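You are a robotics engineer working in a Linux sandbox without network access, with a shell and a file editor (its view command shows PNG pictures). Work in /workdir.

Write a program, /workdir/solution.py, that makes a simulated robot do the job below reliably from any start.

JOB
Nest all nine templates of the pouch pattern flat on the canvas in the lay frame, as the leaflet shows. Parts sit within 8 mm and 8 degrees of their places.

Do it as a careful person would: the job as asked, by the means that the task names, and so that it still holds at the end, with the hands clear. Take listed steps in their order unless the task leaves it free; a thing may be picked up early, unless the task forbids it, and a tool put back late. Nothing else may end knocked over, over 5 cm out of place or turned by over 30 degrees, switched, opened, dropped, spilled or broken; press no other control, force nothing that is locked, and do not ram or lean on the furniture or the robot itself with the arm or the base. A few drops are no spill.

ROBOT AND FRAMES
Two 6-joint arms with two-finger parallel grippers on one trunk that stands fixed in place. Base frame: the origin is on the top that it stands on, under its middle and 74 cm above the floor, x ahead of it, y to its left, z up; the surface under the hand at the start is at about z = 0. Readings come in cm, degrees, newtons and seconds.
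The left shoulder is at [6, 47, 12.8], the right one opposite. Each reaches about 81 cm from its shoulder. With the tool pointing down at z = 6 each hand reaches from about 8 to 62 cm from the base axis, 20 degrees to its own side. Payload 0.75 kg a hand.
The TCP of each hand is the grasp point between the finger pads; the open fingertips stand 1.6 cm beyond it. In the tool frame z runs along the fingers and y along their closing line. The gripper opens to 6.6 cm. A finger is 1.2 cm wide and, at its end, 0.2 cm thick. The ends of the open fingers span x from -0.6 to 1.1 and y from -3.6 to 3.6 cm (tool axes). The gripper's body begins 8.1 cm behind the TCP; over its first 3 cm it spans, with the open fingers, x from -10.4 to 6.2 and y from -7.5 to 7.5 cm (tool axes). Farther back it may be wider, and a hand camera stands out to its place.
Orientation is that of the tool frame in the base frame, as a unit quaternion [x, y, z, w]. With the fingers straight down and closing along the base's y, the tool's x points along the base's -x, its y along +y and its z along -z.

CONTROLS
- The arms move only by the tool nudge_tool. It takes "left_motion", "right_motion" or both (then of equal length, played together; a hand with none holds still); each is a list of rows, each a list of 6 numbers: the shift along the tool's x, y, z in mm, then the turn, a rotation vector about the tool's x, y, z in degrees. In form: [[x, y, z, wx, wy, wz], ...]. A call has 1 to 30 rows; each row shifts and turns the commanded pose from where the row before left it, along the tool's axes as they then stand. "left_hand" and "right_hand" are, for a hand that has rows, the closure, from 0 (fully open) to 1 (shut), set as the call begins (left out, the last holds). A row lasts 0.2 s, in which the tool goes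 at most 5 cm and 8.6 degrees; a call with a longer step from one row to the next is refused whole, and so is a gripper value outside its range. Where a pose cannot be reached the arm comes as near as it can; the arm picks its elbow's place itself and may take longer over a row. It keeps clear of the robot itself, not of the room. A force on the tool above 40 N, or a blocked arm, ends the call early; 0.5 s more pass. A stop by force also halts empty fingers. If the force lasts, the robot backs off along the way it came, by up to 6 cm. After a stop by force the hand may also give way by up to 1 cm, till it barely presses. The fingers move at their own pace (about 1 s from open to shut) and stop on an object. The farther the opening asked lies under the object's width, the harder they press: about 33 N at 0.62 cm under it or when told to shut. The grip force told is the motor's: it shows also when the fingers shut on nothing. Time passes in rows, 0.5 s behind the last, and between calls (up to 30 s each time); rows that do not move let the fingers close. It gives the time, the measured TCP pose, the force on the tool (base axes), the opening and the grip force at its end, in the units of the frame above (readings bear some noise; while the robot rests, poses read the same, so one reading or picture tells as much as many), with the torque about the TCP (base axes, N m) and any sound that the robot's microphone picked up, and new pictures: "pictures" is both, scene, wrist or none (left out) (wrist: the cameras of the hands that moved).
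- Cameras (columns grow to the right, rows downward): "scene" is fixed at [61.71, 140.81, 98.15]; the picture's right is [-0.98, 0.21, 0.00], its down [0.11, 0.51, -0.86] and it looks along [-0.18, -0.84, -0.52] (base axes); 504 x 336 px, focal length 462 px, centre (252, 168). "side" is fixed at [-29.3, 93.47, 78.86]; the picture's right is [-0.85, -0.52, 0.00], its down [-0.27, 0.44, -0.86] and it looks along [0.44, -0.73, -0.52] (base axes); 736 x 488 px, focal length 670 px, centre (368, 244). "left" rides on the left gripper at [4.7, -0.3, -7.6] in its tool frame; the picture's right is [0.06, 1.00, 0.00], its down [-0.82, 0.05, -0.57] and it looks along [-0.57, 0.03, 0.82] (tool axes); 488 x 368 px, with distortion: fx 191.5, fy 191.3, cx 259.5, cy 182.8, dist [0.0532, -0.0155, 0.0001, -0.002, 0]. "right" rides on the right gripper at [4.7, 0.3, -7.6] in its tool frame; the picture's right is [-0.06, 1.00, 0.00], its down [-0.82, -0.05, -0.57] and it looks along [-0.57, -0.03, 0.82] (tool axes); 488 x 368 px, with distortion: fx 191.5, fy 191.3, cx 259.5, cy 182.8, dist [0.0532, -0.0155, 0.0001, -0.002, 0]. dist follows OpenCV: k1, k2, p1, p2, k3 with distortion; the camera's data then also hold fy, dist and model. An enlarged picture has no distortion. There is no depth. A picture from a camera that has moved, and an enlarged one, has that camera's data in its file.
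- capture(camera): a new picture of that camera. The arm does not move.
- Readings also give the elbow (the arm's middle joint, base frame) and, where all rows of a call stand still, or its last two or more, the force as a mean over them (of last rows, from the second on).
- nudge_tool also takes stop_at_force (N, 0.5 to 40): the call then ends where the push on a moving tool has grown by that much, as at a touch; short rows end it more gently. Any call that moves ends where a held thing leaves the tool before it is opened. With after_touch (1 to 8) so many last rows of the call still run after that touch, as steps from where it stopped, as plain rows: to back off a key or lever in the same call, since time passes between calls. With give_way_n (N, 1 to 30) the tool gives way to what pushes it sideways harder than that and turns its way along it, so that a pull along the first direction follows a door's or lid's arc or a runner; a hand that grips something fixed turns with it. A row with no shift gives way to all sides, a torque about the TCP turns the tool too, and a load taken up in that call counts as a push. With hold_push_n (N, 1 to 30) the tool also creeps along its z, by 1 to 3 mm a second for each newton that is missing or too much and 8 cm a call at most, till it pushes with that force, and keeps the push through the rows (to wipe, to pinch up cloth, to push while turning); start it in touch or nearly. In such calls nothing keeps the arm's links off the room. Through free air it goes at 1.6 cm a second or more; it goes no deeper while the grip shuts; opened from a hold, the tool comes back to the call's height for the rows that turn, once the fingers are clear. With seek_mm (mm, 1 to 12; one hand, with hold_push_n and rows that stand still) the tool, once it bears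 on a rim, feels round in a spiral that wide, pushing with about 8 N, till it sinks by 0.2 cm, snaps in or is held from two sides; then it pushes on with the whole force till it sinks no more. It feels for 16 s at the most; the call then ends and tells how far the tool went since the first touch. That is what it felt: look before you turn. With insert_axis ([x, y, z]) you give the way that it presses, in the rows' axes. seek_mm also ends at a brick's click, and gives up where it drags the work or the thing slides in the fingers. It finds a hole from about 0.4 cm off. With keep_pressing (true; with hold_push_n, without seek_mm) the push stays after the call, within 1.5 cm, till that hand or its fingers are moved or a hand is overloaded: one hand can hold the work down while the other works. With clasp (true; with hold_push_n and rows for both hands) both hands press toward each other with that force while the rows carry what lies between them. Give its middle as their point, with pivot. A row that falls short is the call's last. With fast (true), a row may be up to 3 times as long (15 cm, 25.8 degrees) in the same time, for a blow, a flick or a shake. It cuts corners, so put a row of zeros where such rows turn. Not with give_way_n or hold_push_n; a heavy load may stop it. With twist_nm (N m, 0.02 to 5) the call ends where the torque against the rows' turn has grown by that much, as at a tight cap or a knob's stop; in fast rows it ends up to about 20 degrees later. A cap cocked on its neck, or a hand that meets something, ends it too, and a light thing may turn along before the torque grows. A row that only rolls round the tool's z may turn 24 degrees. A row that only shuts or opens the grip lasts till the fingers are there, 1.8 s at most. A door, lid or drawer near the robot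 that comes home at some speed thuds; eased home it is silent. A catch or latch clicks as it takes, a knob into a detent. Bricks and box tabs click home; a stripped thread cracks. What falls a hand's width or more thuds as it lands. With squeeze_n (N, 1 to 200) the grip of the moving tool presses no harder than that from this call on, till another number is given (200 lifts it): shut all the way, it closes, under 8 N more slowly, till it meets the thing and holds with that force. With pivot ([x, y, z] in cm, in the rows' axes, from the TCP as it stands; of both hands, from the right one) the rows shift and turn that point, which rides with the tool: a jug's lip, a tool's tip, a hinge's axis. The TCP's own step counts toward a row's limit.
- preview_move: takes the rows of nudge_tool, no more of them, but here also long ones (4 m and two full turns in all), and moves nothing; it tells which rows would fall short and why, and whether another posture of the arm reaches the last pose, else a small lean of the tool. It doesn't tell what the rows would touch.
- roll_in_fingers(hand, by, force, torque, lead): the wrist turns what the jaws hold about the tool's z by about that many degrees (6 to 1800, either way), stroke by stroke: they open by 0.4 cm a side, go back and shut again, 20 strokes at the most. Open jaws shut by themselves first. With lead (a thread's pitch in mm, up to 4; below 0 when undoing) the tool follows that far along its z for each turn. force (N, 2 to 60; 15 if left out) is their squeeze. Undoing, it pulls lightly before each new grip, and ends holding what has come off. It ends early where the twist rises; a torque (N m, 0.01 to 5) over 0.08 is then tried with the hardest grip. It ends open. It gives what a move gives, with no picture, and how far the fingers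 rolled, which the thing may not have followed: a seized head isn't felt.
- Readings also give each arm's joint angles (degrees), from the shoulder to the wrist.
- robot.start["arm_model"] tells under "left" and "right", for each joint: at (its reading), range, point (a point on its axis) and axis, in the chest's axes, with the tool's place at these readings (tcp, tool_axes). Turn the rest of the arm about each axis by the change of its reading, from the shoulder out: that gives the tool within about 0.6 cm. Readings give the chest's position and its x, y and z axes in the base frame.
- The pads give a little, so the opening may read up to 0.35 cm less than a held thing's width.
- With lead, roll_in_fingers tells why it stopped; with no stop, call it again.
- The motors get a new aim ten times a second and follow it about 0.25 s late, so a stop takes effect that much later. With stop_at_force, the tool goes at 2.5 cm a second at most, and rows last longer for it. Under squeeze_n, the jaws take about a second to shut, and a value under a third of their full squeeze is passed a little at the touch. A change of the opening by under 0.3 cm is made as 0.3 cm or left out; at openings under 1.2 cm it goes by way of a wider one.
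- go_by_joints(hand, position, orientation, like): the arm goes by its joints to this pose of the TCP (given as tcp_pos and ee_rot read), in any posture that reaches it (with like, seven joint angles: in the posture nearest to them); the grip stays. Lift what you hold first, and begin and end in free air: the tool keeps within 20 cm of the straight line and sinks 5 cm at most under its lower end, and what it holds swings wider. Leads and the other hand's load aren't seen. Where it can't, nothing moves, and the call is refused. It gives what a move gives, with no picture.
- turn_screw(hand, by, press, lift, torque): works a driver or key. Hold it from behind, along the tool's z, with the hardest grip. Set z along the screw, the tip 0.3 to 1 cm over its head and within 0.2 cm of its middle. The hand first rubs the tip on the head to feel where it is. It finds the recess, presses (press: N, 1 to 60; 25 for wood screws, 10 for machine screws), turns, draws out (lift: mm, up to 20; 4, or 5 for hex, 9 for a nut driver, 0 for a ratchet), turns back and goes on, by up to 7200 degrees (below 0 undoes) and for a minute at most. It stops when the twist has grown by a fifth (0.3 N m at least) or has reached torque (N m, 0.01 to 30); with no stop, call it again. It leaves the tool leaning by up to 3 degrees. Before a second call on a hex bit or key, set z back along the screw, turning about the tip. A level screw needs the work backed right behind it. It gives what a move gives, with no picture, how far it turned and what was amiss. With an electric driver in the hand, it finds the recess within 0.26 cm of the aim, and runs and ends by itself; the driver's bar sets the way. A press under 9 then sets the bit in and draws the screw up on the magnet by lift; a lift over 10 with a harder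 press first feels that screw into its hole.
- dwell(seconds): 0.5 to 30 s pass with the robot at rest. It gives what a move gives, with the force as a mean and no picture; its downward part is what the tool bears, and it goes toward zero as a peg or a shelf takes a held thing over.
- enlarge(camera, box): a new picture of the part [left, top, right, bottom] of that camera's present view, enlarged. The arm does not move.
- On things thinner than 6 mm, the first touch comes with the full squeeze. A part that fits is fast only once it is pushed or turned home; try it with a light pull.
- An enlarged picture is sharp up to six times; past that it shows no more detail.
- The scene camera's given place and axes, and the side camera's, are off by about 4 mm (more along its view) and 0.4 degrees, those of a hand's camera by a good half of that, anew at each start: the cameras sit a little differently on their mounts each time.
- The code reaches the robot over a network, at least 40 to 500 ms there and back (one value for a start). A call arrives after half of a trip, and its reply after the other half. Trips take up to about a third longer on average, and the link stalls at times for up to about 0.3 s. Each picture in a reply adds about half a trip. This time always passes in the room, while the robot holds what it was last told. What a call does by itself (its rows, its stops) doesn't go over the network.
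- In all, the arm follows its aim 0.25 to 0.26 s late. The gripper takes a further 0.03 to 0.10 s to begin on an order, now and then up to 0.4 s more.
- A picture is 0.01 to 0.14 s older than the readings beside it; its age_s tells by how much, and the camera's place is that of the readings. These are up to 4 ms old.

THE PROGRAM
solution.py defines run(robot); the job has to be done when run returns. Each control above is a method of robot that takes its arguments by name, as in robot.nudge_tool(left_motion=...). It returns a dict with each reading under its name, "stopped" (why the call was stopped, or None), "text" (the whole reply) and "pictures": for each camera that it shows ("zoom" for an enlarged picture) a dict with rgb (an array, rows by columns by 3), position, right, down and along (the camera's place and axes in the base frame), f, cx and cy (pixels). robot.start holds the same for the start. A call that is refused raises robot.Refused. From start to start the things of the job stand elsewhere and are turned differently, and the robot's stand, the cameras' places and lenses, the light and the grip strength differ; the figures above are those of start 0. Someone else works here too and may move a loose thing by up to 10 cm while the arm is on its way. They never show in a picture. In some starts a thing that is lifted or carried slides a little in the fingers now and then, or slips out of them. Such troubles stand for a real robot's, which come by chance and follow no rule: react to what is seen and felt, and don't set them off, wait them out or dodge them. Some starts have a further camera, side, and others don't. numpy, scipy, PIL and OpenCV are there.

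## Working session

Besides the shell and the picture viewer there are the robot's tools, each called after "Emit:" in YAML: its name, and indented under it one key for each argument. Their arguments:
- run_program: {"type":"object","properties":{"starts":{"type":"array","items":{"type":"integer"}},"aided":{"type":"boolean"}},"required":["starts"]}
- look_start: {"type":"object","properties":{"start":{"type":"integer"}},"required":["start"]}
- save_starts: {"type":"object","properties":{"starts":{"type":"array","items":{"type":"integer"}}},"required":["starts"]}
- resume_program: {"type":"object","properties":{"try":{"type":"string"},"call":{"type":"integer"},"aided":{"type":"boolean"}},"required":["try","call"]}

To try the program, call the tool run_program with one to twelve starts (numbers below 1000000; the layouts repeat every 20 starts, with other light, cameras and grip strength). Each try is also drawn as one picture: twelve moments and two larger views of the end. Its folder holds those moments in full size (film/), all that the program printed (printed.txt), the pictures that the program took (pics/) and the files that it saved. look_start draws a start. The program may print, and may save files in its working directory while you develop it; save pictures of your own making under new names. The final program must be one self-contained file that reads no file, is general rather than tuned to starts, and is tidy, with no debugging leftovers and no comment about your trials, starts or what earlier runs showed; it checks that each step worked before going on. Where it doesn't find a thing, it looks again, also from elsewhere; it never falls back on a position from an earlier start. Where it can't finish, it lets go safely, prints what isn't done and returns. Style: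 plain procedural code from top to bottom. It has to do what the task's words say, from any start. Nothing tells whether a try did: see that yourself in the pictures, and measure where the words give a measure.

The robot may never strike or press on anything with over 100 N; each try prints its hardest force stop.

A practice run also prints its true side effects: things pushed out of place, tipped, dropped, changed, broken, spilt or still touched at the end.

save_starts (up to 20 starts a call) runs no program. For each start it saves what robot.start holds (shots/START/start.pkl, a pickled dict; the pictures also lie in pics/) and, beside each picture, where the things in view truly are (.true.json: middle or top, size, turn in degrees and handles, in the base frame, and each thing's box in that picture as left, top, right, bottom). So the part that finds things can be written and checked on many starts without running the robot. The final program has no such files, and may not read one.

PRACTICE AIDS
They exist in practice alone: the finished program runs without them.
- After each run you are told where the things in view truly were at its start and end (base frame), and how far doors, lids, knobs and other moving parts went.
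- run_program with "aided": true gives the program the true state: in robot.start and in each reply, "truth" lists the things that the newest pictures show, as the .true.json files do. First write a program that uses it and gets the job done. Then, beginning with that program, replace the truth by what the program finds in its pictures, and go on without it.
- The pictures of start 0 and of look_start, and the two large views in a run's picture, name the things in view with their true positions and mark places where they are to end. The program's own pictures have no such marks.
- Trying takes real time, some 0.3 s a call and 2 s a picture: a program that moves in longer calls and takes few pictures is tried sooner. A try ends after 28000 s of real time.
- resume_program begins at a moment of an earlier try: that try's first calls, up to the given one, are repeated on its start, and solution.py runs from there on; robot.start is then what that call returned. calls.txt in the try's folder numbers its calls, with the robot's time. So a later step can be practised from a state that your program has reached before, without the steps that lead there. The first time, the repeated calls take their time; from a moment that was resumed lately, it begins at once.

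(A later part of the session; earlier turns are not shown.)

View /workdir/runs/032_start7075/film.png

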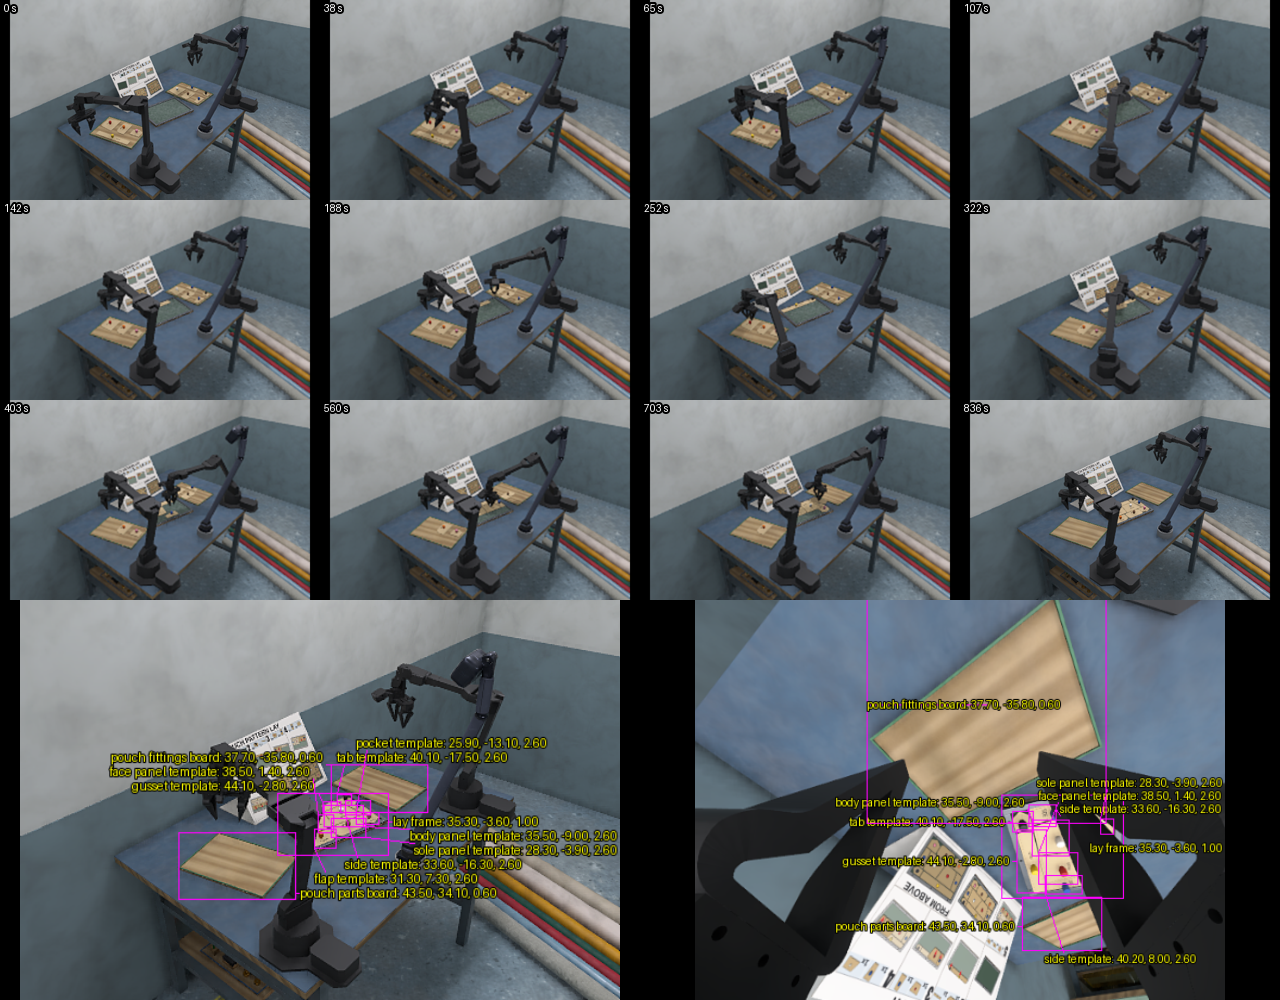

